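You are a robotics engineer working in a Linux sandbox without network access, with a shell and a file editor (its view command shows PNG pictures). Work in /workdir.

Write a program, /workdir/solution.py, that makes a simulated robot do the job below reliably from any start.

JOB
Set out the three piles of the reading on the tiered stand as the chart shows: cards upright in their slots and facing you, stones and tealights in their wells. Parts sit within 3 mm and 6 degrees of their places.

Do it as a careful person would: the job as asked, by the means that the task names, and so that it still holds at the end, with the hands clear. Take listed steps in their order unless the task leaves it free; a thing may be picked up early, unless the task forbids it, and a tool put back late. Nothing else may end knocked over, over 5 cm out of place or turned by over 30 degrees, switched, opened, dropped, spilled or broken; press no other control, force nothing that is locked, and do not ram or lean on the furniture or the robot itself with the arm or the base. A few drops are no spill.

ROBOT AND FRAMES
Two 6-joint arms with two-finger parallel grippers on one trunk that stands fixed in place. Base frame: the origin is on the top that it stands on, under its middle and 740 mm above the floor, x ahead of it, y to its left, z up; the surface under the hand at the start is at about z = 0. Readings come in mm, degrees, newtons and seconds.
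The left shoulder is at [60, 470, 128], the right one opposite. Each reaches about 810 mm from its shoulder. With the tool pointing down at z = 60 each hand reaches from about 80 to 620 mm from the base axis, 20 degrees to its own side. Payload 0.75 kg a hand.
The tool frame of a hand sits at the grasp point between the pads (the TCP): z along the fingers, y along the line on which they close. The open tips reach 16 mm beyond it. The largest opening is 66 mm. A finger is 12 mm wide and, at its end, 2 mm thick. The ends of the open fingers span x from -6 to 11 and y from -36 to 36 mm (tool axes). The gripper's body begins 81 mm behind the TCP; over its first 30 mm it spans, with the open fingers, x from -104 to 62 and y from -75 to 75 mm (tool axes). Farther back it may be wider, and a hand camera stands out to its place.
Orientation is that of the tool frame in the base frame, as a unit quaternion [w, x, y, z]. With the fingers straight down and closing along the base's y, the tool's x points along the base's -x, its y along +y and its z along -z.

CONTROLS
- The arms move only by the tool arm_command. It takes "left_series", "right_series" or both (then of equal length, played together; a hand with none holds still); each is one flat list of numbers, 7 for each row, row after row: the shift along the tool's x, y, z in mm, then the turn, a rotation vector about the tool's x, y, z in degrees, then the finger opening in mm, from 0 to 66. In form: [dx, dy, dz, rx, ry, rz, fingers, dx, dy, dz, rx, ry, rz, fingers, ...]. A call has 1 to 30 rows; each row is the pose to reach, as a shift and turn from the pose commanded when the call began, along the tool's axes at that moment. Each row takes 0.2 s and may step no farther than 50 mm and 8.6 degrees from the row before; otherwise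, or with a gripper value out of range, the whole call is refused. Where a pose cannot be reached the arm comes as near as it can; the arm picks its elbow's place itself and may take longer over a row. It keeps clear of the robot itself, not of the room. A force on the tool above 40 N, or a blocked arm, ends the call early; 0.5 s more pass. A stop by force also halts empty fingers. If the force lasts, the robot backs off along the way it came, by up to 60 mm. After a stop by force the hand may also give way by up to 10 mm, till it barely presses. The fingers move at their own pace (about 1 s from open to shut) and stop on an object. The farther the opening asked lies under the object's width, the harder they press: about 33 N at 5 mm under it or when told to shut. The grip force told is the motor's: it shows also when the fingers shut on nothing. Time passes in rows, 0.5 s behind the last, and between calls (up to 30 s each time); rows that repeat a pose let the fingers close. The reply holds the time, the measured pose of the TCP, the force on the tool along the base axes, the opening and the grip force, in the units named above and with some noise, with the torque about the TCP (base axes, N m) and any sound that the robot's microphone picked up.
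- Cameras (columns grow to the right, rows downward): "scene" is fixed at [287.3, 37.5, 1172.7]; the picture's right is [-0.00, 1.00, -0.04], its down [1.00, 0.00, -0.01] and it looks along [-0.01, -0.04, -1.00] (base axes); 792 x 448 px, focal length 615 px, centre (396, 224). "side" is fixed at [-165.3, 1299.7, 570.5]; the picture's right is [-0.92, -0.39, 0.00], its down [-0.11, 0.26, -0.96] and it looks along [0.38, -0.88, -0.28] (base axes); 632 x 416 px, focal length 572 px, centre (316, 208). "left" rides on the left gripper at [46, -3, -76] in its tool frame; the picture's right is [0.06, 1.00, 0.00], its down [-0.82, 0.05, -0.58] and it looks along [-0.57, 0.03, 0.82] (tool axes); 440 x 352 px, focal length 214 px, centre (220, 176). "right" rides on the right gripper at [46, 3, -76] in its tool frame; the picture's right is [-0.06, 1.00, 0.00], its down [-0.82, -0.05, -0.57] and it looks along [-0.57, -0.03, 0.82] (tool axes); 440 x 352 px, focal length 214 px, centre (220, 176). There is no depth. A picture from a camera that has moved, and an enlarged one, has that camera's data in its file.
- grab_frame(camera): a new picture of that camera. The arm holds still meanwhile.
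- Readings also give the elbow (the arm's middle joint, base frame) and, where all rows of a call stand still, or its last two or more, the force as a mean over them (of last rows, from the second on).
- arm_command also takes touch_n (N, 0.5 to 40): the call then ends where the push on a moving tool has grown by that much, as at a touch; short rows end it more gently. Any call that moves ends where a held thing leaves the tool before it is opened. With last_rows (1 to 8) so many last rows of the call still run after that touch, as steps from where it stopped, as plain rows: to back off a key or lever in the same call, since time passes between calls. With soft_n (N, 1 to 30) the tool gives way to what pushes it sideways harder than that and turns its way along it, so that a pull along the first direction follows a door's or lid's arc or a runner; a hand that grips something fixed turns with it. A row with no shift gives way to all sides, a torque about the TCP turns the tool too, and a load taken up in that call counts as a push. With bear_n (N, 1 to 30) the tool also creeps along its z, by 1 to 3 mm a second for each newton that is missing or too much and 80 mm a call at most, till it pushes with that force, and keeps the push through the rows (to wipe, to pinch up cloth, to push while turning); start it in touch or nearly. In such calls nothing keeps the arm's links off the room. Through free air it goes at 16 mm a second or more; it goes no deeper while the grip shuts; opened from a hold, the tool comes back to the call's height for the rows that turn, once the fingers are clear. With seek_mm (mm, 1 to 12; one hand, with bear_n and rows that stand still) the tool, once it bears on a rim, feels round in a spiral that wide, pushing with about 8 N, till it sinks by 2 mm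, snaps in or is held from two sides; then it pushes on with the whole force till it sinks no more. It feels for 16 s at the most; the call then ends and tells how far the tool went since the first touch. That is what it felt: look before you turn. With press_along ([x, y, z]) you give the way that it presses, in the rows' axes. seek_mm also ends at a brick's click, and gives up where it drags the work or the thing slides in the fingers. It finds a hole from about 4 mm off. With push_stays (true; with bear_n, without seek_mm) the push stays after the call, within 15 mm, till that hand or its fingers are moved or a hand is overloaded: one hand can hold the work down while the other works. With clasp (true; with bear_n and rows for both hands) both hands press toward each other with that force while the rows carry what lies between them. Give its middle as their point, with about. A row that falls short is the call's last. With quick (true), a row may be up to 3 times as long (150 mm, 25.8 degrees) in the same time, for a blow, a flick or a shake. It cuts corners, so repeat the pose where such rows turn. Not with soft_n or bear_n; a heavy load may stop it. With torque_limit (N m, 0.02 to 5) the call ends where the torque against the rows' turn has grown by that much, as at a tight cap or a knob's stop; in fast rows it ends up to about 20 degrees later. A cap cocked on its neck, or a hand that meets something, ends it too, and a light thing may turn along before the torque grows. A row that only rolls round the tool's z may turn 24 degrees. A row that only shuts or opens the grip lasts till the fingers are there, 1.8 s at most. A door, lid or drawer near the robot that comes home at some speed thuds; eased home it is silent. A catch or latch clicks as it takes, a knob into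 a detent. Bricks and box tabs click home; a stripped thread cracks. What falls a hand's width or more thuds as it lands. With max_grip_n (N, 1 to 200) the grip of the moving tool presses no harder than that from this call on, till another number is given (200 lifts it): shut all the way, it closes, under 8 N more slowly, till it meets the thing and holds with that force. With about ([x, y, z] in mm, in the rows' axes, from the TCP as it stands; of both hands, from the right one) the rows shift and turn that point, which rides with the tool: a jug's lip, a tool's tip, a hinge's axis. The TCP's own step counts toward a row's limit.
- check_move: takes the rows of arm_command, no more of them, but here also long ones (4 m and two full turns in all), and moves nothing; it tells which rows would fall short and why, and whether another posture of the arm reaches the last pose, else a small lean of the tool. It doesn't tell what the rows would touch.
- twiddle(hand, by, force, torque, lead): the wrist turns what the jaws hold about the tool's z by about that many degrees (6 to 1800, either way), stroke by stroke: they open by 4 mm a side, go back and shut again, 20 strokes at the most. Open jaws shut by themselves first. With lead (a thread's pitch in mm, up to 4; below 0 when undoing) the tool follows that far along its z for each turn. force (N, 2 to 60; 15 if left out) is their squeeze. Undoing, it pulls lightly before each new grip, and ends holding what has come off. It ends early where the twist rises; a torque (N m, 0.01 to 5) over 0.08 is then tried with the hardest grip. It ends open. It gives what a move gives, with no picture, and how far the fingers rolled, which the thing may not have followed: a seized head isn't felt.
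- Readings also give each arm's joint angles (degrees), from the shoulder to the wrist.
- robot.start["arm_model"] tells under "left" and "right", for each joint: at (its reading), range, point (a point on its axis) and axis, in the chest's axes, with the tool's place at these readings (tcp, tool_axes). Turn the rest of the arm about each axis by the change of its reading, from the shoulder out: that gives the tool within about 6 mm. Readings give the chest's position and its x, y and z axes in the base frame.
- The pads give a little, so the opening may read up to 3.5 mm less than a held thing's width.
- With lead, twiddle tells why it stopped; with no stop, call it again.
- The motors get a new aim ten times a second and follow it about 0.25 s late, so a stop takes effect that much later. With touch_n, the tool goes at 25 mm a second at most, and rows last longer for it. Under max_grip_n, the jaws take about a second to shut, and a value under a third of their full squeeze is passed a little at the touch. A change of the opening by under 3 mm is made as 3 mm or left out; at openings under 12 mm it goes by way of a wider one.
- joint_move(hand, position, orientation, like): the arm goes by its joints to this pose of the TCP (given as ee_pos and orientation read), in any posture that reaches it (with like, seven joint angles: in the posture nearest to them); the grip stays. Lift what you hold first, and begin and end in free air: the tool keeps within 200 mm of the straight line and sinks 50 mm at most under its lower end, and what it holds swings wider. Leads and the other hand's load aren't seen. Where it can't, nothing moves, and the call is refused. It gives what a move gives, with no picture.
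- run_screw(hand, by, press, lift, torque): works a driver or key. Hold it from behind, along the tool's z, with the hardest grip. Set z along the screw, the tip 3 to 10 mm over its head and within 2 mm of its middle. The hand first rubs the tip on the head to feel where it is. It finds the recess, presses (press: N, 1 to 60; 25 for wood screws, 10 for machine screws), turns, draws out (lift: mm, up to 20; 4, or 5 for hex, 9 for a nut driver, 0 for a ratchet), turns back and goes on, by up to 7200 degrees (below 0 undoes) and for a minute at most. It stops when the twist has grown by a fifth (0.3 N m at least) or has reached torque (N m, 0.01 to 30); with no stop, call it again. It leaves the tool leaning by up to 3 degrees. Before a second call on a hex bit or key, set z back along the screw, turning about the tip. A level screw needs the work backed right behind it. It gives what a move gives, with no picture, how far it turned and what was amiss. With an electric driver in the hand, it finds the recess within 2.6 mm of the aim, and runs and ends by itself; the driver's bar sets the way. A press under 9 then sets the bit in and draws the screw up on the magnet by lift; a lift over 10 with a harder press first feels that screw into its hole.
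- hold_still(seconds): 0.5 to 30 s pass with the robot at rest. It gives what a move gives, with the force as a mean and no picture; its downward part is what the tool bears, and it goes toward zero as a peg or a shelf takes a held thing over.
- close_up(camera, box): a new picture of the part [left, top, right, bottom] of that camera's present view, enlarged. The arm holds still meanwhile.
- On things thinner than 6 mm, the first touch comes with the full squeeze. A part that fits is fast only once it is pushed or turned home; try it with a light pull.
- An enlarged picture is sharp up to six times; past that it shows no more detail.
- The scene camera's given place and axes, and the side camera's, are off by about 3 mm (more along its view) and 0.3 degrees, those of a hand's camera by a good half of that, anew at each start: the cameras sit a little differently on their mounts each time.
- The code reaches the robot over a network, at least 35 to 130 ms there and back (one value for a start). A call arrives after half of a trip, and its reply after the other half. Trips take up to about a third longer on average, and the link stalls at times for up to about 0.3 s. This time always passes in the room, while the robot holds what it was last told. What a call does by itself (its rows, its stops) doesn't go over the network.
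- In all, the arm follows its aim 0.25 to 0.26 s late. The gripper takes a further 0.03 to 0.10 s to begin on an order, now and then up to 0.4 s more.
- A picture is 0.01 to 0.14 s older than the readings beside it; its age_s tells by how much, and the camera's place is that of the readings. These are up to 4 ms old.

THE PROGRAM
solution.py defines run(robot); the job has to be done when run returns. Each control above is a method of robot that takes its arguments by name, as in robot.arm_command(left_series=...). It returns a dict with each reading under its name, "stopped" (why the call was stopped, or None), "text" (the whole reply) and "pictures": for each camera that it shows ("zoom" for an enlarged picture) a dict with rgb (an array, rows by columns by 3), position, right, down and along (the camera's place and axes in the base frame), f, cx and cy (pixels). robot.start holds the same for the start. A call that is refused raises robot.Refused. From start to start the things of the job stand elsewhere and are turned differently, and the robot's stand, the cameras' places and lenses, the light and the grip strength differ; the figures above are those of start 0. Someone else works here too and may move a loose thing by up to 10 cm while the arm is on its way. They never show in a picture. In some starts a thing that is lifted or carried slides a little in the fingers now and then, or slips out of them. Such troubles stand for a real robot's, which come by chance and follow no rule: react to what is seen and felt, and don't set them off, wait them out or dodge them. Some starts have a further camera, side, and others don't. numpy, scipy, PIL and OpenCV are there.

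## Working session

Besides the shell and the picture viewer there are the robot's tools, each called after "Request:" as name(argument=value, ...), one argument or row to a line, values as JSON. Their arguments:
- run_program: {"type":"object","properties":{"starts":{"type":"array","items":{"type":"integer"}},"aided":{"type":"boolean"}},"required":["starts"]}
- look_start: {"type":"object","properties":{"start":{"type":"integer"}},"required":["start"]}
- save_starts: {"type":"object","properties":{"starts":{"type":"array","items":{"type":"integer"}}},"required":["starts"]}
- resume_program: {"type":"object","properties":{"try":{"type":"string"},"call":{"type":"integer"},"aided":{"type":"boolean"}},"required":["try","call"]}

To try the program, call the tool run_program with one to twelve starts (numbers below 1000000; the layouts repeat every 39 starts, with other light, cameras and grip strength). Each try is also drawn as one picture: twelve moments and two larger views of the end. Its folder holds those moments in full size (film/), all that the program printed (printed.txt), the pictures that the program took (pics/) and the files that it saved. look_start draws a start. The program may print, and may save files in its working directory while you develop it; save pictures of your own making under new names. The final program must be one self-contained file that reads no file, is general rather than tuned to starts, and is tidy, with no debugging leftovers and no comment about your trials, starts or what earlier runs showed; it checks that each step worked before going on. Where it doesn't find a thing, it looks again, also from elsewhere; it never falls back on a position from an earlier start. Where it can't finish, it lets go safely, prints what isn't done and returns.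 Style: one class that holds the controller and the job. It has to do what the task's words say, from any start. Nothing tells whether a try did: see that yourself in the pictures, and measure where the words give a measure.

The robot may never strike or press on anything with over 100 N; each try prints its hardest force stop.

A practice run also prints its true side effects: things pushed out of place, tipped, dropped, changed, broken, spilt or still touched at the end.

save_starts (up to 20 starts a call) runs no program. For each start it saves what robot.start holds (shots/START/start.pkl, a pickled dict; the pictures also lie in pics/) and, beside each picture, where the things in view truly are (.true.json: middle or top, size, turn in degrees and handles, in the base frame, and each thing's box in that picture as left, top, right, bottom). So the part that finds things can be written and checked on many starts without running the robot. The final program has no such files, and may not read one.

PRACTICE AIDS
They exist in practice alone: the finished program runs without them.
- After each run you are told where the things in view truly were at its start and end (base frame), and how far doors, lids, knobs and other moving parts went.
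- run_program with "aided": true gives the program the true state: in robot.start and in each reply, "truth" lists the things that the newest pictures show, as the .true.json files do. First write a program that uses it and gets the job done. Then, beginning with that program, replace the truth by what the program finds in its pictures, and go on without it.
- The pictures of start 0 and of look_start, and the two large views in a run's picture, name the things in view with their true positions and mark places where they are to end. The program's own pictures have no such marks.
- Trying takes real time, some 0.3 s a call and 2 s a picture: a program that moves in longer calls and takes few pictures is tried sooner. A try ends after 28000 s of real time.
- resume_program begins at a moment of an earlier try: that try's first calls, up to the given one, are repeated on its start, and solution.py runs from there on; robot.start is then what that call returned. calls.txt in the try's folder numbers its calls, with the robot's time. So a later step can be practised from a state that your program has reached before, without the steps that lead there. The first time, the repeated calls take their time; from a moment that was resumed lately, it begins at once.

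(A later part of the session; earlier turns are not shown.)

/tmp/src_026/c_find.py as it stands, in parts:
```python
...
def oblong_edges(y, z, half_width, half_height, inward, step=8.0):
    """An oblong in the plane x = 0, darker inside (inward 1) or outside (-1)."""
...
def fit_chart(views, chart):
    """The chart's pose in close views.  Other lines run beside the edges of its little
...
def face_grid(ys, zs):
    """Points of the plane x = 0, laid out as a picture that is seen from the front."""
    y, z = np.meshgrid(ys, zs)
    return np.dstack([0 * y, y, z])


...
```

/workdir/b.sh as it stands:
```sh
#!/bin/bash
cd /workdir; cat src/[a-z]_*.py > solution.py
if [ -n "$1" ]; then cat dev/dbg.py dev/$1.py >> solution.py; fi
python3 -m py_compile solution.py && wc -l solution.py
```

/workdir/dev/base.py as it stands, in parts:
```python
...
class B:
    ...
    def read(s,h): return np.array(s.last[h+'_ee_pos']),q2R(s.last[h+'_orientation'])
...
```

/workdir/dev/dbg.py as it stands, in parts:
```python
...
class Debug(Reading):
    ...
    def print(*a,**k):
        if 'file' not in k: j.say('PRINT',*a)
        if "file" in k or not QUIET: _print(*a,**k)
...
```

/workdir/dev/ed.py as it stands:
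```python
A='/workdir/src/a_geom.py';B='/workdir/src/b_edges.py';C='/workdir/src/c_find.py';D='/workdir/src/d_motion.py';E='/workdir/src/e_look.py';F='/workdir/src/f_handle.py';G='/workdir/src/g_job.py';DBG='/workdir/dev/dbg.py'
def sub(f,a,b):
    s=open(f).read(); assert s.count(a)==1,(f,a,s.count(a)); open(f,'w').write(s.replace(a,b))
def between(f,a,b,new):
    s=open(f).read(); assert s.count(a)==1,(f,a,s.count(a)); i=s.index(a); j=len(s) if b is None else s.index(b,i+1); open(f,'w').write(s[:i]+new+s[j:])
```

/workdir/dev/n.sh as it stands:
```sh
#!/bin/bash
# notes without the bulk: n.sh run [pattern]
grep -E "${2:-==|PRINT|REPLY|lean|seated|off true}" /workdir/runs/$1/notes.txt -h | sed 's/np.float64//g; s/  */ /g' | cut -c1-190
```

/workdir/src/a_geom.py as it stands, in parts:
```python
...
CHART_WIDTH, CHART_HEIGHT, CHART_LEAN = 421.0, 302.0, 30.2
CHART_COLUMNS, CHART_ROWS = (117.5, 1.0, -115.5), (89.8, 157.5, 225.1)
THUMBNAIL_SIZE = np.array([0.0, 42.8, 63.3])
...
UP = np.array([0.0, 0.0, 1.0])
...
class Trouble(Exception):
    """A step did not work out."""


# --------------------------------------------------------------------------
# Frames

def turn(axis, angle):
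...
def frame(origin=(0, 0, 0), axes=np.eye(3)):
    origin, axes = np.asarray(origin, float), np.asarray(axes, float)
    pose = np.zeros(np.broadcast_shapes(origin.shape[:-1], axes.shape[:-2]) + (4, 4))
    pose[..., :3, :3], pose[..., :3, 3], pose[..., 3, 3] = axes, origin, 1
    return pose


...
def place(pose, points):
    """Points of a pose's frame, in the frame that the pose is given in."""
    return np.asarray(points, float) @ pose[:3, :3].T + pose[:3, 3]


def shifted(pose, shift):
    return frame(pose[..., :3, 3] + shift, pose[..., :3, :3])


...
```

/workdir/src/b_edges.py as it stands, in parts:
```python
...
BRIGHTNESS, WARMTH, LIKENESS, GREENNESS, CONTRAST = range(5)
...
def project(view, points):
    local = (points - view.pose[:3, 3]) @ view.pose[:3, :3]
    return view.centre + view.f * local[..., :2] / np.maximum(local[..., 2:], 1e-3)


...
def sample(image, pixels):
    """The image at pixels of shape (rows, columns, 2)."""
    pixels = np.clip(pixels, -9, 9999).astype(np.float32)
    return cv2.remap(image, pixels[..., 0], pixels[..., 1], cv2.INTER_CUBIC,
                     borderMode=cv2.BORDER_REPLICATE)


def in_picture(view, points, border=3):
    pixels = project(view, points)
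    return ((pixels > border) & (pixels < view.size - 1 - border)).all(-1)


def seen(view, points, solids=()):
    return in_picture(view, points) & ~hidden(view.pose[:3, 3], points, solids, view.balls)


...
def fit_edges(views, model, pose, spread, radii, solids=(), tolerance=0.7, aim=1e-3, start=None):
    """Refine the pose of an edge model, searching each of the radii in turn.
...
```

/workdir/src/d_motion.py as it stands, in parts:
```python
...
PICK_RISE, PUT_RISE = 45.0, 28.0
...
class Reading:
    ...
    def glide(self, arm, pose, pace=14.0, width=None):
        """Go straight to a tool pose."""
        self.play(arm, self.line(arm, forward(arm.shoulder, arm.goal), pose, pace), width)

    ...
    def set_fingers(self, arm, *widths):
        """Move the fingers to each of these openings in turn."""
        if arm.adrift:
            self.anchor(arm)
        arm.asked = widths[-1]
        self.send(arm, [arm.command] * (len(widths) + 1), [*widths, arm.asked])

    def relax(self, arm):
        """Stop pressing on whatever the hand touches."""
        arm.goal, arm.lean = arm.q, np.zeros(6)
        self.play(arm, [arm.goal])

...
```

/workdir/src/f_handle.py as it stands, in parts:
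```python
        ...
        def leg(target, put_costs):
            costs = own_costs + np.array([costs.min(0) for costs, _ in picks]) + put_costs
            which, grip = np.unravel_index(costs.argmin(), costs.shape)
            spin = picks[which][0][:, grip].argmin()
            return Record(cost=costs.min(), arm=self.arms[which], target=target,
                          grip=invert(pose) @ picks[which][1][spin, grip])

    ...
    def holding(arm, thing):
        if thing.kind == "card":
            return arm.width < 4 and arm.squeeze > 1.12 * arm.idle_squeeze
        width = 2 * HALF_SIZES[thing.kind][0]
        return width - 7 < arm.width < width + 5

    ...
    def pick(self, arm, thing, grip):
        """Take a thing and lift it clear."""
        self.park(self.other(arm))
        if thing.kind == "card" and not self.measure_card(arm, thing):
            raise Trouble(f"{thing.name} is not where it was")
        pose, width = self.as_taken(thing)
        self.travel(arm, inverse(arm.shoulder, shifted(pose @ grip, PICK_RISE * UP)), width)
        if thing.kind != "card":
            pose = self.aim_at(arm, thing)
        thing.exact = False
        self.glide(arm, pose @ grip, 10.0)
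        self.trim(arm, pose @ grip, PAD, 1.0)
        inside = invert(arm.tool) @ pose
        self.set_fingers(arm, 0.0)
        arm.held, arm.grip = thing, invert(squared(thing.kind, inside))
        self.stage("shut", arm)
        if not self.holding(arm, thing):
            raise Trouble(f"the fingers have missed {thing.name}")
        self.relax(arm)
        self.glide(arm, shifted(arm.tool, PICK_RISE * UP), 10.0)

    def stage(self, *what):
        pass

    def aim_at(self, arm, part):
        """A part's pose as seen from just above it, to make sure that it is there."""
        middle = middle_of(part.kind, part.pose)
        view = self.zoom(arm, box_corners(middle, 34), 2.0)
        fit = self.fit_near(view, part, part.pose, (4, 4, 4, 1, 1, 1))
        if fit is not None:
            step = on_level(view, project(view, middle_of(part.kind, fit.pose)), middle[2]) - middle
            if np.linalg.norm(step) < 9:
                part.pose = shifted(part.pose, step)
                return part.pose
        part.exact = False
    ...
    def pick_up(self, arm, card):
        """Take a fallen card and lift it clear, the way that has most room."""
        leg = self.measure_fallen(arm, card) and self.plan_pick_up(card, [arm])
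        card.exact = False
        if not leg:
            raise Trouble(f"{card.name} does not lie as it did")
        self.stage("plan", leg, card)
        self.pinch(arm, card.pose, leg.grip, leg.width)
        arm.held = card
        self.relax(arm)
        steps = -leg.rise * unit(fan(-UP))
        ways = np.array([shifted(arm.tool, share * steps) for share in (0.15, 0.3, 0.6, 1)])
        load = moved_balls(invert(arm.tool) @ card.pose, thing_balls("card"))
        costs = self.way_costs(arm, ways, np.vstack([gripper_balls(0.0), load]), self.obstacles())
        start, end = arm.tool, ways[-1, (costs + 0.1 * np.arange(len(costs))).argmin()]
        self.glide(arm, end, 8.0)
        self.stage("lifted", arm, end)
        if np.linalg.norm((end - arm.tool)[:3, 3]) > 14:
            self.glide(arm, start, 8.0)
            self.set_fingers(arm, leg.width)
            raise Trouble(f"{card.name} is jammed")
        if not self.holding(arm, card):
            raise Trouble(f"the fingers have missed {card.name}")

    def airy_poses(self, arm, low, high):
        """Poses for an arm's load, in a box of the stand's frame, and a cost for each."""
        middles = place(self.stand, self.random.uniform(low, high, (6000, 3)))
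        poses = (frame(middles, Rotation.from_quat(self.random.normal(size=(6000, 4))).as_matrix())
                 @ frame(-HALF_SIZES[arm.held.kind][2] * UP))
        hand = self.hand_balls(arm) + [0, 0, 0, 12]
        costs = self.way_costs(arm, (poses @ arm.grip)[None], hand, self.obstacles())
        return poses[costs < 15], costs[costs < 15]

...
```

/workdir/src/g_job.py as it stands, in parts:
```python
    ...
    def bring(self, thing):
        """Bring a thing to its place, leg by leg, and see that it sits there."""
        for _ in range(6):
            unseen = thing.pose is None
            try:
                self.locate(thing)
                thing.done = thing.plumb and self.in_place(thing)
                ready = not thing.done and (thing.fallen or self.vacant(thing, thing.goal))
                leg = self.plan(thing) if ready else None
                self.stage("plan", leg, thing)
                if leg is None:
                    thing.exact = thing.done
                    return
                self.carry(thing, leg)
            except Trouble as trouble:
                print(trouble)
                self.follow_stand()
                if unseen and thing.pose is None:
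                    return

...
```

```bash
cd /workdir && python3 - <<'E'
exec(open('dev/ed.py').read())
between(C,'def chart_edges():','def find_chart','''def thumbnail_edges():
    return np.vstack([side for y, z in product(CHART_COLUMNS, CHART_ROWS)
                      for side in oblong_edges(y, z, *THUMBNAIL_SIZE[1:] / 2, 1)])


def chart_edges():
    rim = oblong_edges(0, CHART_HEIGHT / 2, CHART_WIDTH / 2, CHART_HEIGHT / 2, -1)
    return np.vstack([rim[0], rim[1], rim[3], thumbnail_edges()])


''')
between(C,'def fit_chart(','def face_grid','''def fit_chart(views, chart):
    """The chart's pose in close views.  Other lines run beside the edges of its little
    cards, so the fit starts where most of them have broad paper outside and print within."""
    edges, scores = thumbnail_edges(), 0.0
    points = place(chart, edges[:, :3])
    shifts = face_grid(*[np.arange(-7, 7.1, 0.5)] * 2).reshape(-1, 3)
    for view in views:
        shown = edges[seen(view, points) & in_picture(view, points, 20)]
        if len(shown):
            tones = np.array([sample(view.tones[..., BRIGHTNESS], project(view, place(
                chart, shifts[:, None] + shown[:, :3] + inward * shown[:, 6:9])))
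                for inward in (-1.6, -0.7, 0.7, 1.6)])
            scores += np.clip(tones[:2].min(0) - tones[2:].max(0), -0.05, 0.15).sum(1)
    return fit_edges(views, edges, chart, (4, 4, 4, 0.3, 0.2, 0.2), (4, 3, 3), tolerance=1.2,
                     start=chart @ frame(shifts[np.argmax(scores)]))


''')
E
sed 's/np.float64//g; s/  */ /g' runs/027_start10/notes.txt | awk -F'[][ ]' '$2>=714' | grep -vE "steady|toss" | cut -c1-150 | head -90
```

```text
[714 t=1125 p175] fit card key card left 306 0.89 err [ 0.4 0.7 -0.6] tilt 0.7/0
[714 t=1125 p175] fit card key card left 299 0.86 err [ 0.3 0.9 -0.4] tilt 0.4/0
[714 t=1125 p175] off true ([0.1, 1.0, 0.0], 0)
[714 t=1125 p175] == DONE key card [ 0.4 1.9 -0.3] 0.4 true ([0.1, 1.0, 0.0], 0)
[714 t=1125 p175] == plan river card left 39.2 goal z [-0.0, -0.0, -1.0] at [329.4 353.1 82. ] off [ 44.3 226.2 -6. ]
[717 t=1134 p176] fit card river card left 22 0.39 err [-5.8 -4. -1.4] tilt 1.4/5
[719 t=1136 p177] fit card river card left 28 0.23 err [-16.5 -1.4 -7.5] tilt 7.2/5
[719 t=1136 p177] PRINT the low card of pile 1 is not where it was
[720 t=1136 p178] scene 241 0.99 [-0.08, 0.02, -0.0]
[722 t=1140 p179] fit card river card left 29 0.2 err [-16. -1.1 0.5] tilt 6.8/5
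[724 t=1142 p180] fit card river card left 34 0.26 err [-16.9 -0.8 -6.1] tilt 6.7/5
[726 t=1147 p181] fit card river card left 104 0.27 err [ -46. -231.5 5.7] tilt 4.3/5
[728 t=1149 p182] fit card river card left 92 0.23 err [ -49.6 -227.4 6.6] tilt 1.4/5
[730 t=1153 p183] fit lead river card scene 115 0.37 err [ 27. -463.6 84.1] tilt 2.8/5
[744 t=1270 p190] fit lead river card left 78 0.36 err [ -59.1 -167.8 31.9] tilt 100.2/5
[754 t=1357 p195] fit lead river card scene 132 0.42 err [ -15.4 -449.2 168.9] tilt 3.1/5
[792 t=1674 p215] PRINT the low card of pile 1 is not to be seen
[793 t=1674 p216] scene 176 0.95 [-0.1, 0.06, 0.01]
[803 t=1782 p221] fit lead river card left 81 0.37 err [ -56.1 -169.2 39.2] tilt 95.8/5
[815 t=1862 p228] fit lead river card scene 105 0.35 err [ 27.7 -463.9 78.8] tilt 1.6/5
[831 t=1953 p239] fit lead river card left 202 0.47 err [ 67.3 -478. 42.4] tilt 159.1/5
[860 t=2211 p249] PRINT the low card of pile 1 is not to be seen
[861 t=2211 p250] scene 179 0.96 [-0.08, 0.08, 0.0]
[863 t=2236 p251] scene 239 0.98 [-0.08, 0.04, 0.0]
[867 t=2243 p253] fit part rose quartz marker left 96 0.98 err [ 1. -0.9 0.2] tilt 1.4/0
[867 t=2243 p253] fit part yellow tealight left 120 1.0 err [-0.4 -1.4 2.5] tilt 0.5/0
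[867 t=2243 p253] fit part teal tealight left 114 1.0 err [ 0.3 -1.1 1.5] tilt 0.2/0
[867 t=2243 p253] == DONE rose quartz marker [ 0.7 -1.9 0.2] 1.4 true ([-0.2, -1.0, 0.0], 0)
[867 t=2243 p253] == DONE yellow tealight [-0.6 -0.6 3. ] 0.5 true ([-0.2, 0.9, 0.5], 0)
[867 t=2243 p253] == DONE teal tealight [ 0. -1.2 2.1] 0.2 true ([-0.2, -0.1, 0.5], 0)
[871 t=2251 p255] fit part jade marker left 98 1.0 err [ 1.5 -0. -0.3] tilt 0.9/0
[871 t=2251 p255] == DONE jade marker [ 1.3 1. -0.3] 0.9 true ([-0.2, 1.0, -0.0], 0)
[876 t=2262 p257] fit part lapis marker right 72 0.74 err [-0.2 -0.2 -0.8] tilt 2.6/0
[876 t=2262 p257] fit part pink tealight right 120 1.0 err [-0.6 -0.1 0.4] tilt 0.0/0
[876 t=2262 p257] == DONE lapis marker [-0.4 -0.2 -0.8] 2.6 true ([-0.2, -0.0, 0.0], 0)
[876 t=2262 p257] == DONE pink tealight [0.2 0.7 0.9] 0.0 true ([0.8, 0.9, 0.5], 0)
[878 t=2266 p258] fit card leaf card right 216 0.66 err [-0.3 -0.3 0.8] tilt 0.4/0
[878 t=2266 p258] fit card leaf card right 224 0.68 err [ 0.2 -0.3 0.2] tilt 0.2/0
[878 t=2266 p258] == DONE leaf card [-0.7 -1.4 0.2] 0.2 true ([-0.9, -1.0, 0.0], 0)
[881 t=2273 p259] fit card heart card left 312 0.93 err [ 1.4 -0.1 -0.2] tilt 0.5/0
[881 t=2273 p259] fit card heart card left 313 0.93 err [ 1.3 -0.1 -0.1] tilt 0.5/0
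[881 t=2273 p259] == DONE heart card [ 0.4 -0.1 -0.1] 0.5 true ([-0.9, -0.0, -0.0], 0)
[884 t=2279 p260] fit card star card right 159 0.56 err [ 1.1 -0.1 -1.5] tilt 1.0/1
[884 t=2279 p260] fit card star card right 163 0.58 err [ 0.3 -0.3 -0.2] tilt 1.2/1
[884 t=2279 p260] == DONE star card [-1.6 -1.3 -0.2] 1.2 true ([-1.9, -1.0, 0.0], 1)
[886 t=2281 p261] fit card feather card right 276 0.77 err [ 1. 0.1 -1.2] tilt 0.4/0
[886 t=2281 p261] fit card feather card right 274 0.76 err [ 0.3 0.2 -0.1] tilt 0.2/0
[886 t=2281 p261] == DONE feather card [ 0.4 1.1 -0.1] 0.2 true ([0.1, 1.0, 0.0], 0)
[889 t=2288 p262] fit card sun card left 258 0.86 err [ 1.5 0.1 -0.2] tilt 0.6/0
[889 t=2288 p262] fit card sun card left 260 0.87 err [ 1.4 0. -0.2] tilt 0.6/0
[889 t=2288 p262] == DONE sun card [ 0.5 1. -0.1] 0.6 true ([-0.9, 1.0, 0.0], 0)
[891 t=2290 p263] fit card key card left 305 0.88 err [ 1.5 0.1 -0.2] tilt 0.8/0
[891 t=2290 p263] fit card key card left 307 0.88 err [ 1.4 0.1 -0. ] tilt 0.8/0
[891 t=2290 p263] == DONE key card [ 1.5 1. -0. ] 0.8 true ([0.1, 1.0, 0.0], 0)
[897 t=2313 p266] fit fallen moon card right 887 0.77 err [0.3 0.2 0.3] tilt 91.9/92
[897 t=2313 p266] == NO PLAN moon card [ -5.4 -365.8 -117.7] 91.9 true ([-4.9, -366.0, -118.0], 92)
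[903 t=2338 p269] fit fallen flame card left 996 0.83 err [-1.1 -0.8 -0.9] tilt 25.0/24
[903 t=2338 p269] == pickup flame card left 0.0 w 18.0 pad [ 0. 128.] z [-0.42, 0.0, -0.91] at [312.6 352.1 91.1] tilt 25
[909 t=2364 p272] fit fallen flame card left 998 0.84 err [-0.8 -0.6 -0.8] tilt 25.0/24
[909 t=2364 p272] == pickup flame card left 0.0 w 18.0 pad [ 0. 128.] z [-0.42, 0.0, -0.91] at [312.9 352.3 91.2] tilt 25
[912 t=2384 p272] shut 6.2 33.1 idle 25.1
[914 t=2388 p272] lifted lag [0.1 0.3 0.6]
[915 t=2388 p273] scene 109 0.38 [-3.47, 0.94, -0.74]
[917 t=2388 p275] scene 233 0.96 [5.37, 0.78, -0.69]
[919 t=2392 p276] fit held flame card scene 285 0.72 err [-0.6 -5.2 5.6] tilt 74.4/76
[919 t=2392 p276] == grip changed by [ -0. -3.1 -17.6 -0.1 0. -0. ]
[922 t=2407 p277] fit card flame card right 176 0.45 err [ 1.9 2. -2. ] tilt 1.3/2
[922 t=2407 p277] gauged foot-goal [ 0.6 116. 46.3 -0.4 1.6] sq 30.6
[924 t=2408 p278] fit card flame card right 160 0.44 err [ 1.7 1.8 -2. ] tilt 1.2/1
[924 t=2408 p278] gauged foot-goal [ 0.8 117.9 27.2 0. 1.7] sq 30.3
[939 t=2424 p278] seated 16.4/0.3 13.5/0.9 9.5/0.4 9.7/3.9 5.4/3.2 0.8/2.1 -2.8/2.0 -4.4/3.9 -4.2/7.6 [ -0.8 115.7 -4.3 -0.9 1.5] pad 2.6
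[946 t=2430 p279] fit card flame card right 132 0.5 err [ 0.8 1.4 -2.5] tilt 0.5/1
[946 t=2430 p279] fit card flame card right 119 0.46 err [-0.6 -1.4 -0.2] tilt 1.2/1
[948 t=2432 p280] fit card flame card right 148 0.53 err [-0. 0.4 -1. ] tilt 1.1/1
[948 t=2432 p280] fit card flame card right 145 0.52 err [-0.7 -1.2 -0.2] tilt 1.2/1
[948 t=2432 p280] off true ([0.6, 119.2, -0.0], 1)
[948 t=2432 p280] == plan flame card left 1.1 goal z [0.01, -0.5, -0.87] at [374.5 126.5 137.8] off [ 0.2 118. -0.2]
[951 t=2439 p281] fit card flame card left 247 0.86 err [ 0.1 0.8 -0.1] tilt 0.1/1
[951 t=2439 p281] fit card flame card left 241 0.84 err [ 0.2 0.8 -0.1] tilt 0.2/1
[954 t=2446 p281] shut 0.0 30.3 idle 25.1
[957 t=2449 p282] scene 194 0.94 [5.36, 0.74, -0.69]
[960 t=2454 p283] fit card flame card right 153 0.42 err [ 2.4 2. -1.6] tilt 1.9/2
[960 t=2454 p283] gauged foot-goal [-0.4 0.1 42.7 0.1 1.8] sq 30.2
[962 t=2455 p284] fit card flame card right 136 0.41 err [ 1.9 2.9 -2.7] tilt 1.4/2
[962 t=2455 p284] gauged foot-goal [-1.1 -0.1 24.9 0.1 1.9] sq 29.7
[974 t=2468 p284] seated 16.3/0.2 13.0/0.4 11.1/2.0 6.6/0.9 4.9/2.6 1.3/2.3 -2.2/2.4 -2.3/5.8 [-0.7 -0.1 -2.2 -0.2 1.9] pad 3.6
[982 t=2474 p285] fit card flame card right 109 0.45 err [ 1.5 2.6 -2.8] tilt 0.6/0
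[984 t=2476 p286] fit card flame card right 132 0.47 err [ 0.6 1.6 -1.8] tilt 0.3/0
[984 t=2476 p286] off true ([-0.4, -0.8, -0.0], 0)
[987 t=2485 p287] fit card flame card left 259 0.87 err [1.6 0.5 0.2] tilt 0.6/0
```

```bash
cd /workdir && sed 's/np.float64//g; s/  */ /g' runs/027_start10/notes.txt | awk -F'[][ ]' '$2>=987' | grep -vE "steady|toss" | cut -c1-150 | head -60; dev/n.sh 027_start10 'scene [0-9]+ [0-9.]+ \[|PRINT' | tail -22
```

```text
[987 t=2485 p287] fit card flame card left 259 0.87 err [1.6 0.5 0.2] tilt 0.6/0
[987 t=2485 p287] fit card flame card left 255 0.86 err [1.6 0.5 0.2] tilt 0.6/0
[987 t=2485 p287] == DONE flame card [ 1.3 -0.3 0.2] 0.6 true ([-0.4, -0.8, -0.0], 0)
[990 t=2493 p288] fit lead river card scene 110 0.35 err [ 18. -462.8 95.9] tilt 7.7/0
[1008 t=2649 p297] fit lead river card scene 112 0.36 err [ 23.6 -464. 85.5] tilt 6.6/0
[1011 t=2649 p300] fit lead river card scene 349 0.82 err [-2.6 -1.6 7.7] tilt 1.1/0
[1016 t=2691 p303] fit fallen river card left 992 0.84 err [-1. -0.8 -1.5] tilt 0.8/0
[1016 t=2691 p303] == plan river card left 0.1 goal z [-0.01, 0.01, -1.0] at [334.6 354. 84.5] off [ 42.7 226.4 -3.5]
[1018 t=2700 p304] fit card river card left 352 0.88 err [-0.8 0.4 -0.6] tilt 0.7/0
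[1018 t=2700 p304] fit card river card left 335 0.85 err [-0.5 0.4 -1.1] tilt 0.6/0
[1021 t=2706 p304] shut 0.0 32.7 idle 25.1
[1024 t=2709 p305] scene 108 0.54 [6.53, 1.99, -1.02]
[1026 t=2709 p307] scene 44 0.23 [45.72, -14.58, 12.88]
[1027 t=2712 p307] ANCHOR left [ 1.3 1.1 2. 1.1 0.3 -0.5]
[1031 t=2719 p308] fit card river card right 231 0.57 err [-0.7 -1.4 0.6] tilt 3.7/3
[1031 t=2719 p308] gauged foot-goal [ 6.2 17.7 22.7 3.3 1.6] sq 32.8
[1033 t=2720 p309] fit card river card right 243 0.6 err [-0.6 -1.1 0.1] tilt 3.2/3
[1033 t=2720 p309] gauged foot-goal [ 9.3 18.3 9.2 2.7 1.7] sq 33.5
[1035 t=2722 p310] fit card river card right 230 0.57 err [-1.1 -1.3 0.5] tilt 3.0/3
[1035 t=2722 p310] gauged foot-goal [ 8.2 18.1 6.6 2.6 1.4] sq 32.8
[1037 t=2723 p311] fit card river card right 257 0.63 err [-0.8 -1.5 0.2] tilt 3.2/3
[1037 t=2723 p311] gauged foot-goal [ 8.6 18.3 7.3 3. 1.3] sq 33.6
[1039 t=2724 p312] fit card river card right 247 0.61 err [-0.7 -1.8 -0.5] tilt 3.3/3
[1039 t=2724 p312] gauged foot-goal [ 8.1 17.8 6.6 2.9 1.7] sq 33.1
[1040 t=2724 p312] PRINT something is in the way of the low card of pile 1
[1041 t=2724 p313] scene 22 0.17 [4.31, -0.06, -2.36]
[1043 t=2724 p315] scene 19 0.09 [-257.58, 10.82, 1.77]
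[1044 t=2726 p315] ANCHOR left [ 0.9 1.6 2. 0.9 -0.9 -1. ]
[1048 t=2729 p316] fit card river card right 263 0.64 err [-0.1 -0.8 -0.6] tilt 4.3/4
[1048 t=2729 p316] gauged foot-goal [ 7.1 17.8 18.6 3.7 2.3] sq 32.7
[1050 t=2731 p317] fit card river card right 271 0.66 err [-0.6 -1. -1.1] tilt 3.9/4
[1050 t=2731 p317] gauged foot-goal [ 9.9 18.4 8.1 3.4 2. ] sq 33.1
[1052 t=2732 p318] fit card river card right 267 0.65 err [ 0.3 -0.6 0.1] tilt 4.0/4
[1052 t=2732 p318] gauged foot-goal [10. 18.9 8.2 3.6 1.8] sq 32.8
[1054 t=2733 p319] fit card river card right 266 0.64 err [-0.6 -1.7 0. ] tilt 3.9/4
[1054 t=2733 p319] gauged foot-goal [10.3 17.8 8.2 3.5 1.7] sq 33.2
[1056 t=2734 p320] fit card river card right 261 0.64 err [-1. -1.8 0.2] tilt 4.2/4
[1056 t=2734 p320] gauged foot-goal [ 9.3 17.8 7.4 3.7 2.2] sq 33.5
[1057 t=2735 p320] PRINT something is in the way of the low card of pile 1
[1058 t=2735 p321] scene 16 0.12 [4.48, -1.82, -2.44]
[1060 t=2735 p323] scene 19 0.08 [-255.93, -5.36, 2.08]
[1061 t=2736 p323] ANCHOR left [ 0.6 2.1 1.3 1.5 -0.3 -1.2]
[1065 t=2739 p324] fit card river card right 274 0.66 err [-0.8 -2.1 0.4] tilt 5.9/5
[1065 t=2739 p324] gauged foot-goal [ 3.7 18.3 12.8 5.2 2.8] sq 33.1
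[1067 t=2741 p325] fit card river card right 267 0.64 err [-1.3 -2.6 1.5] tilt 6.6/7
[1067 t=2741 p325] gauged foot-goal [ 3.5 17.3 12. 5.6 3.4] sq 33.1
[1069 t=2742 p326] fit card river card right 276 0.67 err [-0.4 -2.3 0.2] tilt 6.3/6
[1069 t=2742 p326] gauged foot-goal [ 3.5 17.4 11.7 5.4 3.3] sq 33.1
[1071 t=2743 p327] fit card river card right 278 0.67 err [-0.4 -1.9 0.8] tilt 6.3/6
[1071 t=2743 p327] gauged foot-goal [ 3.5 17.9 12.2 5.4 3.2] sq 33.4
[1073 t=2745 p328] fit card river card right 287 0.69 err [-0.4 -1.8 1. ] tilt 6.2/6
[1073 t=2745 p328] gauged foot-goal [ 3.6 17.8 12.4 5.4 3.2] sq 33.5
[1074 t=2745 p328] PRINT something is in the way of the low card of pile 1
[1075 t=2745 p329] scene 22 0.13 [0.35, 1.55, -1.24]
[1077 t=2745 p331] scene 14 0.08 [-250.46, -177.14, 4.48]
[1080 t=2752 p332] fit card river card right 52 0.13 err [ -2.7 -27.7 -3.4] tilt 2.3/19
[1080 t=2752 p332] gauged foot-goal [82.6 -0.4 87.4 0.7 2.5] sq 33.1
[1082 t=2753 p333] fit card river card right 63 0.17 err [ -1.9 -24.4 4.7] tilt 3.1/18
[1082 t=2753 p333] gauged foot-goal [83. -1. 77.4 0.2 1.9] sq 32.6
[1098 t=2769 p333] seated 15.4/1.9 12.5/2.5 6.4/-0.1 3.2/-0.1 -1.9/-1.7 -4.6/-0.9 -6.0/1.3 -9.7/1.1 -14.4/-0.1 [81.5 0.6 35.5 0.6 2.2] pad 86.5
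[915 t=2388 p273] scene 109 0.38 [-3.47, 0.94, -0.74]
[917 t=2388 p275] scene 233 0.96 [5.37, 0.78, -0.69]
[957 t=2449 p282] scene 194 0.94 [5.36, 0.74, -0.69]
[1024 t=2709 p305] scene 108 0.54 [6.53, 1.99, -1.02]
[1026 t=2709 p307] scene 44 0.23 [45.72, -14.58, 12.88]
[1040 t=2724 p312] PRINT something is in the way of the low card of pile 1
[1041 t=2724 p313] scene 22 0.17 [4.31, -0.06, -2.36]
[1043 t=2724 p315] scene 19 0.09 [-257.58, 10.82, 1.77]
[1057 t=2735 p320] PRINT something is in the way of the low card of pile 1
[1058 t=2735 p321] scene 16 0.12 [4.48, -1.82, -2.44]
[1060 t=2735 p323] scene 19 0.08 [-255.93, -5.36, 2.08]
[1074 t=2745 p328] PRINT something is in the way of the low card of pile 1
[1075 t=2745 p329] scene 22 0.13 [0.35, 1.55, -1.24]
[1077 t=2745 p331] scene 14 0.08 [-250.46, -177.14, 4.48]
[1124 t=2833 p344] scene 22 0.09 [0.01, -1.35, -0.4]
[1126 t=2833 p346] scene 40 0.17 [92.92, -170.7, -6.97]
[1145 t=2854 p358] PRINT the pink stone of pile 2 is not where it seemed to be
[1165 t=2878 p370] PRINT the yellow tealight of pile 1 is not where it seemed to be
[1184 t=2897 p382] PRINT the teal tealight of pile 2 is not where it seemed to be
[1203 t=2915 p394] PRINT the green stone of pile 1 is not where it seemed to be
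[1222 t=2936 p406] PRINT the blue stone of pile 3 is not where it seemed to be
[1243 t=2967 p418] PRINT the pink tealight of pile 3 is not where it seemed to be
```

```bash
cd /workdir && python3 dev/lg.py 027_start10 "300,303,304,305,306,307,308,314,330" 3
```

```text
(no output)
```

View /workdir/view/m.png

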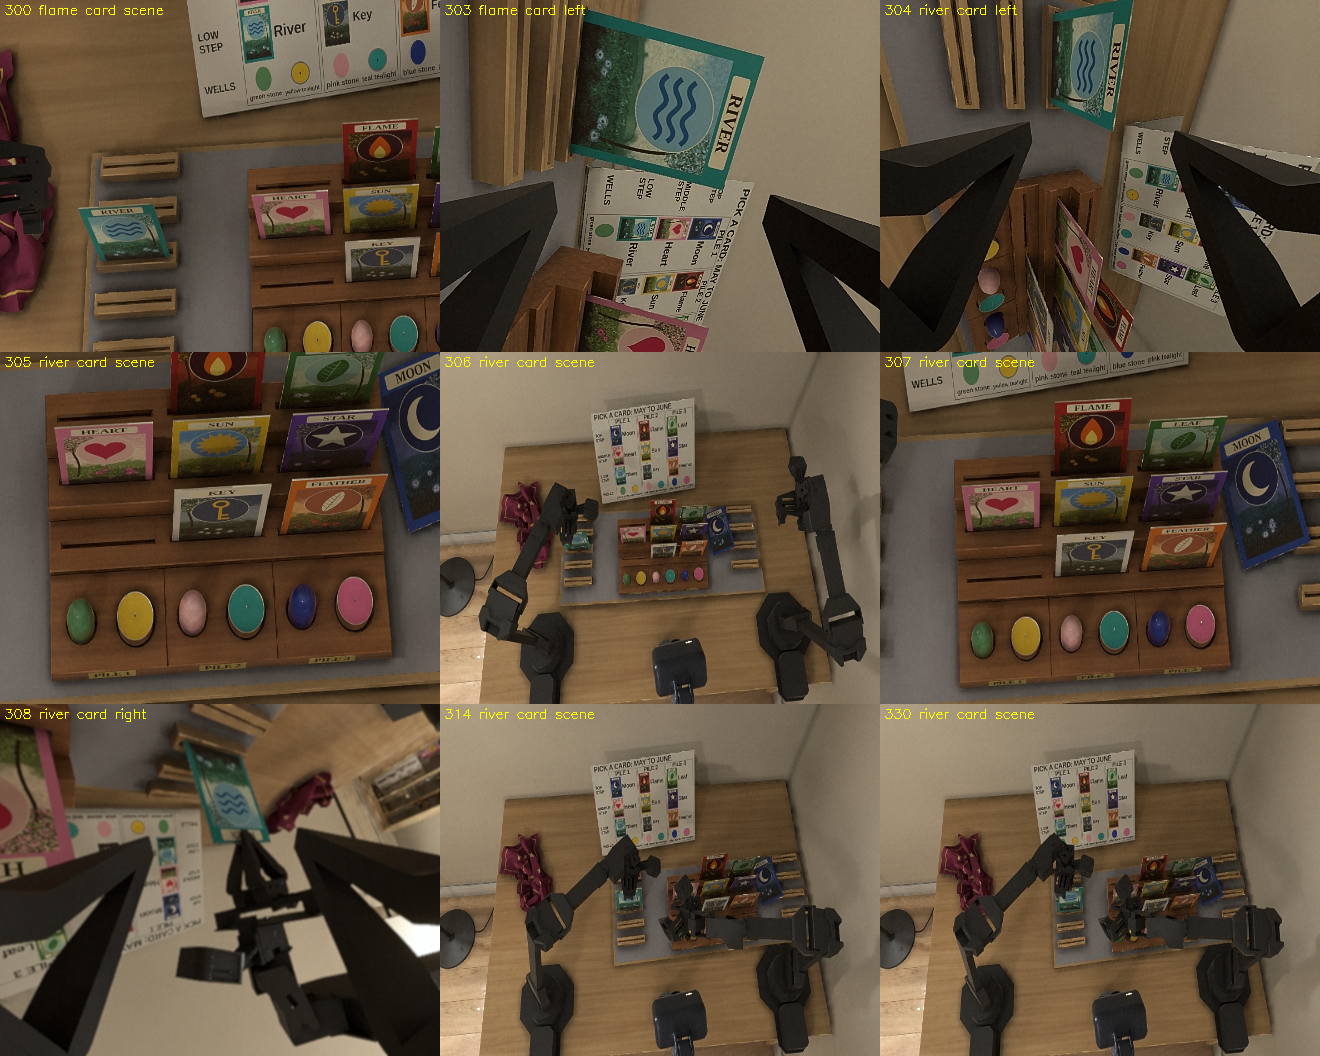

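```bash
cd /workdir && python3 - <<'E'
import glob,re,collections
c=collections.Counter()
for f in glob.glob('runs/02[3467]_*/notes.txt'):
    kind=None
    for l in open(f):
        if '== plan' in l: kind='card' if 'card' in l else None
        elif '== pickup' in l or 'hand_over' in l: kind=None if 'pickup' in l else 'ho'
        elif '  shut' in l and kind: c[kind,round(float(l.split('shut')[1].split()[0])*2)/2]+=1
print(sorted(c.items()))
E
cat dev/t37.py
```

```text
[(('card', 0.0), 458), (('card', 0.5), 17), (('card', 1.0), 1), (('card', 4.0), 2), (('ho', 0.0), 27), (('ho', 0.5), 1), (('ho', 1.0), 1)]
exec(open('/workdir/dev/off.py').read())
ex=pickle.load(open('/workdir/dev/fallen.pkl','rb')); fit={**pickle.load(open('/workdir/dev/fallen_fit0.pkl','rb')),**pickle.load(open('/workdir/dev/fallen_fit19.pkl','rb'))}; last=None
for k in eval(sys.argv[1]):
    if k in (2,18,35,24,36): continue
    run,i,n,t=ex[k]
    if run!=last: D=load(run); last=run
    j,v=at(D,i); card=next(c for c in j.things if tname(c)==n); card.pose=fit[k,0]; card.fallen=True
    t0=time.time(); l=j.plan(card); s=f"{k} {middle_of('card',card.pose).round().astype(int)} t{angle_between(card.pose[:3,2],UP):.0f}"
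    if l is None: print(s,'NONE'); continue
    T=card.pose@l.grip; g=clearance(arm_balls(l.arm.shoulder,inverse(l.arm.shoulder,T[None]),gripper_balls(l.width,6.))[:,:-3],j.obstacles([card]))[0]
    print(s,l.arm.name[0],f'c{l.cost:.0f} w{l.width:.0f} gap{g:.0f} pad',place(l.grip,PAD)[1:].round().astype(int),'down',round(angle_between(T[:3,2],-UP)),round(time.time()-t0,1))
```

```bash
cd /workdir && python3 - <<'E'
exec(open('dev/ed.py').read())
sub(A,'''    """A step did not work out."""
''','''    """A step did not work out."""


class Jam(Trouble):
    """A thing is stuck fast."""
''')
sub(F,"return arm.width < 4 and","return arm.width < 2.5 and")
sub(F,'''        self.relax(arm)
        self.glide(arm, shifted(arm.tool, PICK_RISE * UP), 10.0)

''','''        self.relax(arm)
        self.lift(arm, shifted(arm.tool, PICK_RISE * UP), width)

    def lift(self, arm, end, width):
        """Lift what has just been taken.  If it holds the hand back, leave it where it was."""
        start = arm.tool
        self.glide(arm, end, 9.0)
        self.stage("lifted", arm, end)
        if np.linalg.norm((end - arm.tool)[:3, 3]) > 14:
            self.glide(arm, start, 9.0)
            self.set_fingers(arm, width)
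            raise Jam(f"{arm.held.name} is stuck fast")
        if not self.holding(arm, arm.held):
            raise Trouble(f"{arm.held.name} has not come with the hand")

''')
between(F,"        start, end = arm.tool, ways[-1,","    def airy_poses",'''        self.lift(arm, ways[-1, (costs + 0.1 * np.arange(len(costs))).argmin()], leg.width)

''')
sub(G,"if unseen and thing.pose is None:","if isinstance(trouble, Jam) or (unseen and thing.pose is None):")
E
python3 dev/t37.py "range(0,40)"
```

```text
0 [399 200  53] t90 l c0 w18 gap13 pad [-34  33] down 24 0.2
1 [301 299  66] t38 l c2 w21 gap6 pad [36 71] down 69 0.2
3 [465 -43  32] t81 l c18 w29 gap1 pad [ 40 113] down 38 0.2
4 [430 -80  69] t112 r c6 w24 gap8 pad [-38  71] down 62 0.2
5 [459  97  30] t75 r c16 w29 gap6 pad [-40 113] down 48 0.1
6 [285  29  65] t62 l c6 w24 gap9 pad [ 38 111] down 70 0.3
7 [258 -82  46] t76 l c17 w29 gap2 pad [-40  92] down 39 0.2
8 [438  68  53] t121 r c13 w26 gap3 pad [ 39 132] down 43 0.2
9 [ 261 -195   43] t74 r c4 w24 gap7 pad [38 71] down 48 0.2
10 [ 464 -100   38] t70 l c14 w29 gap4 pad [40 71] down 41 0.1
11 [371 281  61] t137 l c2 w18 gap6 pad [34 33] down 57 0.1
12 [305 142  97] t26 l c2 w18 gap7 pad [34 52] down 62 0.2
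13 [468 186  29] t90 l c46 w29 gap-0 pad [-40 133] down 31 0.2
14 [ 450 -281   26] t81 r c4 w24 gap8 pad [-38  71] down 49 0.2
15 [ 331 -243   26] t90 r c14 w29 gap4 pad [-40 113] down 37 0.2
16 [ 339 -342   86] t33 r c4 w18 gap3 pad [-34  33] down 52 0.2
17 [300  -8  60] t63 l c45 w29 gap-0 pad [40 50] down 54 0.3
19 [ 439 -281   27] t72 r c7 w24 gap3 pad [-38  51] down 55 0.2
20 [ 312 -121   99] t20 l c34 w26 gap1 pad [39 51] down 66 0.2
21 [274 -44  77] t46 r c4 w21 gap6 pad [-36  91] down 69 0.2
22 [255 327  28] t90 l c12 w26 gap2 pad [-39  51] down 52 0.1
23 [152 286  16] t81 l c40 w26 gap-2 pad [-39  51] down 44 0.2
25 [403 -41  70] t149 r c14 w29 gap6 pad [40 92] down 57 0.2
26 [ 407 -229   17] t82 r c18 w29 gap1 pad [ 20 133] down 34 0.2
27 [412 226  40] t90 l c1 w18 gap9 pad [34 33] down 54 0.2
28 [428   5  52] t45 r c15 w29 gap4 pad [-40  92] down 58 0.2
29 [ 214 -242   22] t75 r c41 w26 gap-1 pad [ 19 132] down 37 0.2
30 [278  55  56] t67 l c10 w26 gap5 pad [-39  71] down 50 0.2
31 [265 112  50] t73 r c16 w29 gap4 pad [-40  92] down 50 0.2
32 [297  58  60] t117 l c39 w26 gap-0 pad [39 91] down 51 0.2
33 [318 246  26] t90 l c18 w29 gap1 pad [  0 133] down 40 0.2
34 [ 315 -323   49] t54 r c8 w26 gap6 pad [-39  71] down 51 0.2Traceback (most recent call last):
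  File "/workdir/dev/t37.py", line 5, in <module>
    run,i,n,t=ex[k]
              ~~^^^
IndexError: list index out of range
```

```bash
cd /workdir && ./b.sh exp7 && cp -r src /tmp/src_028
```

```text
2596 solution.py
```

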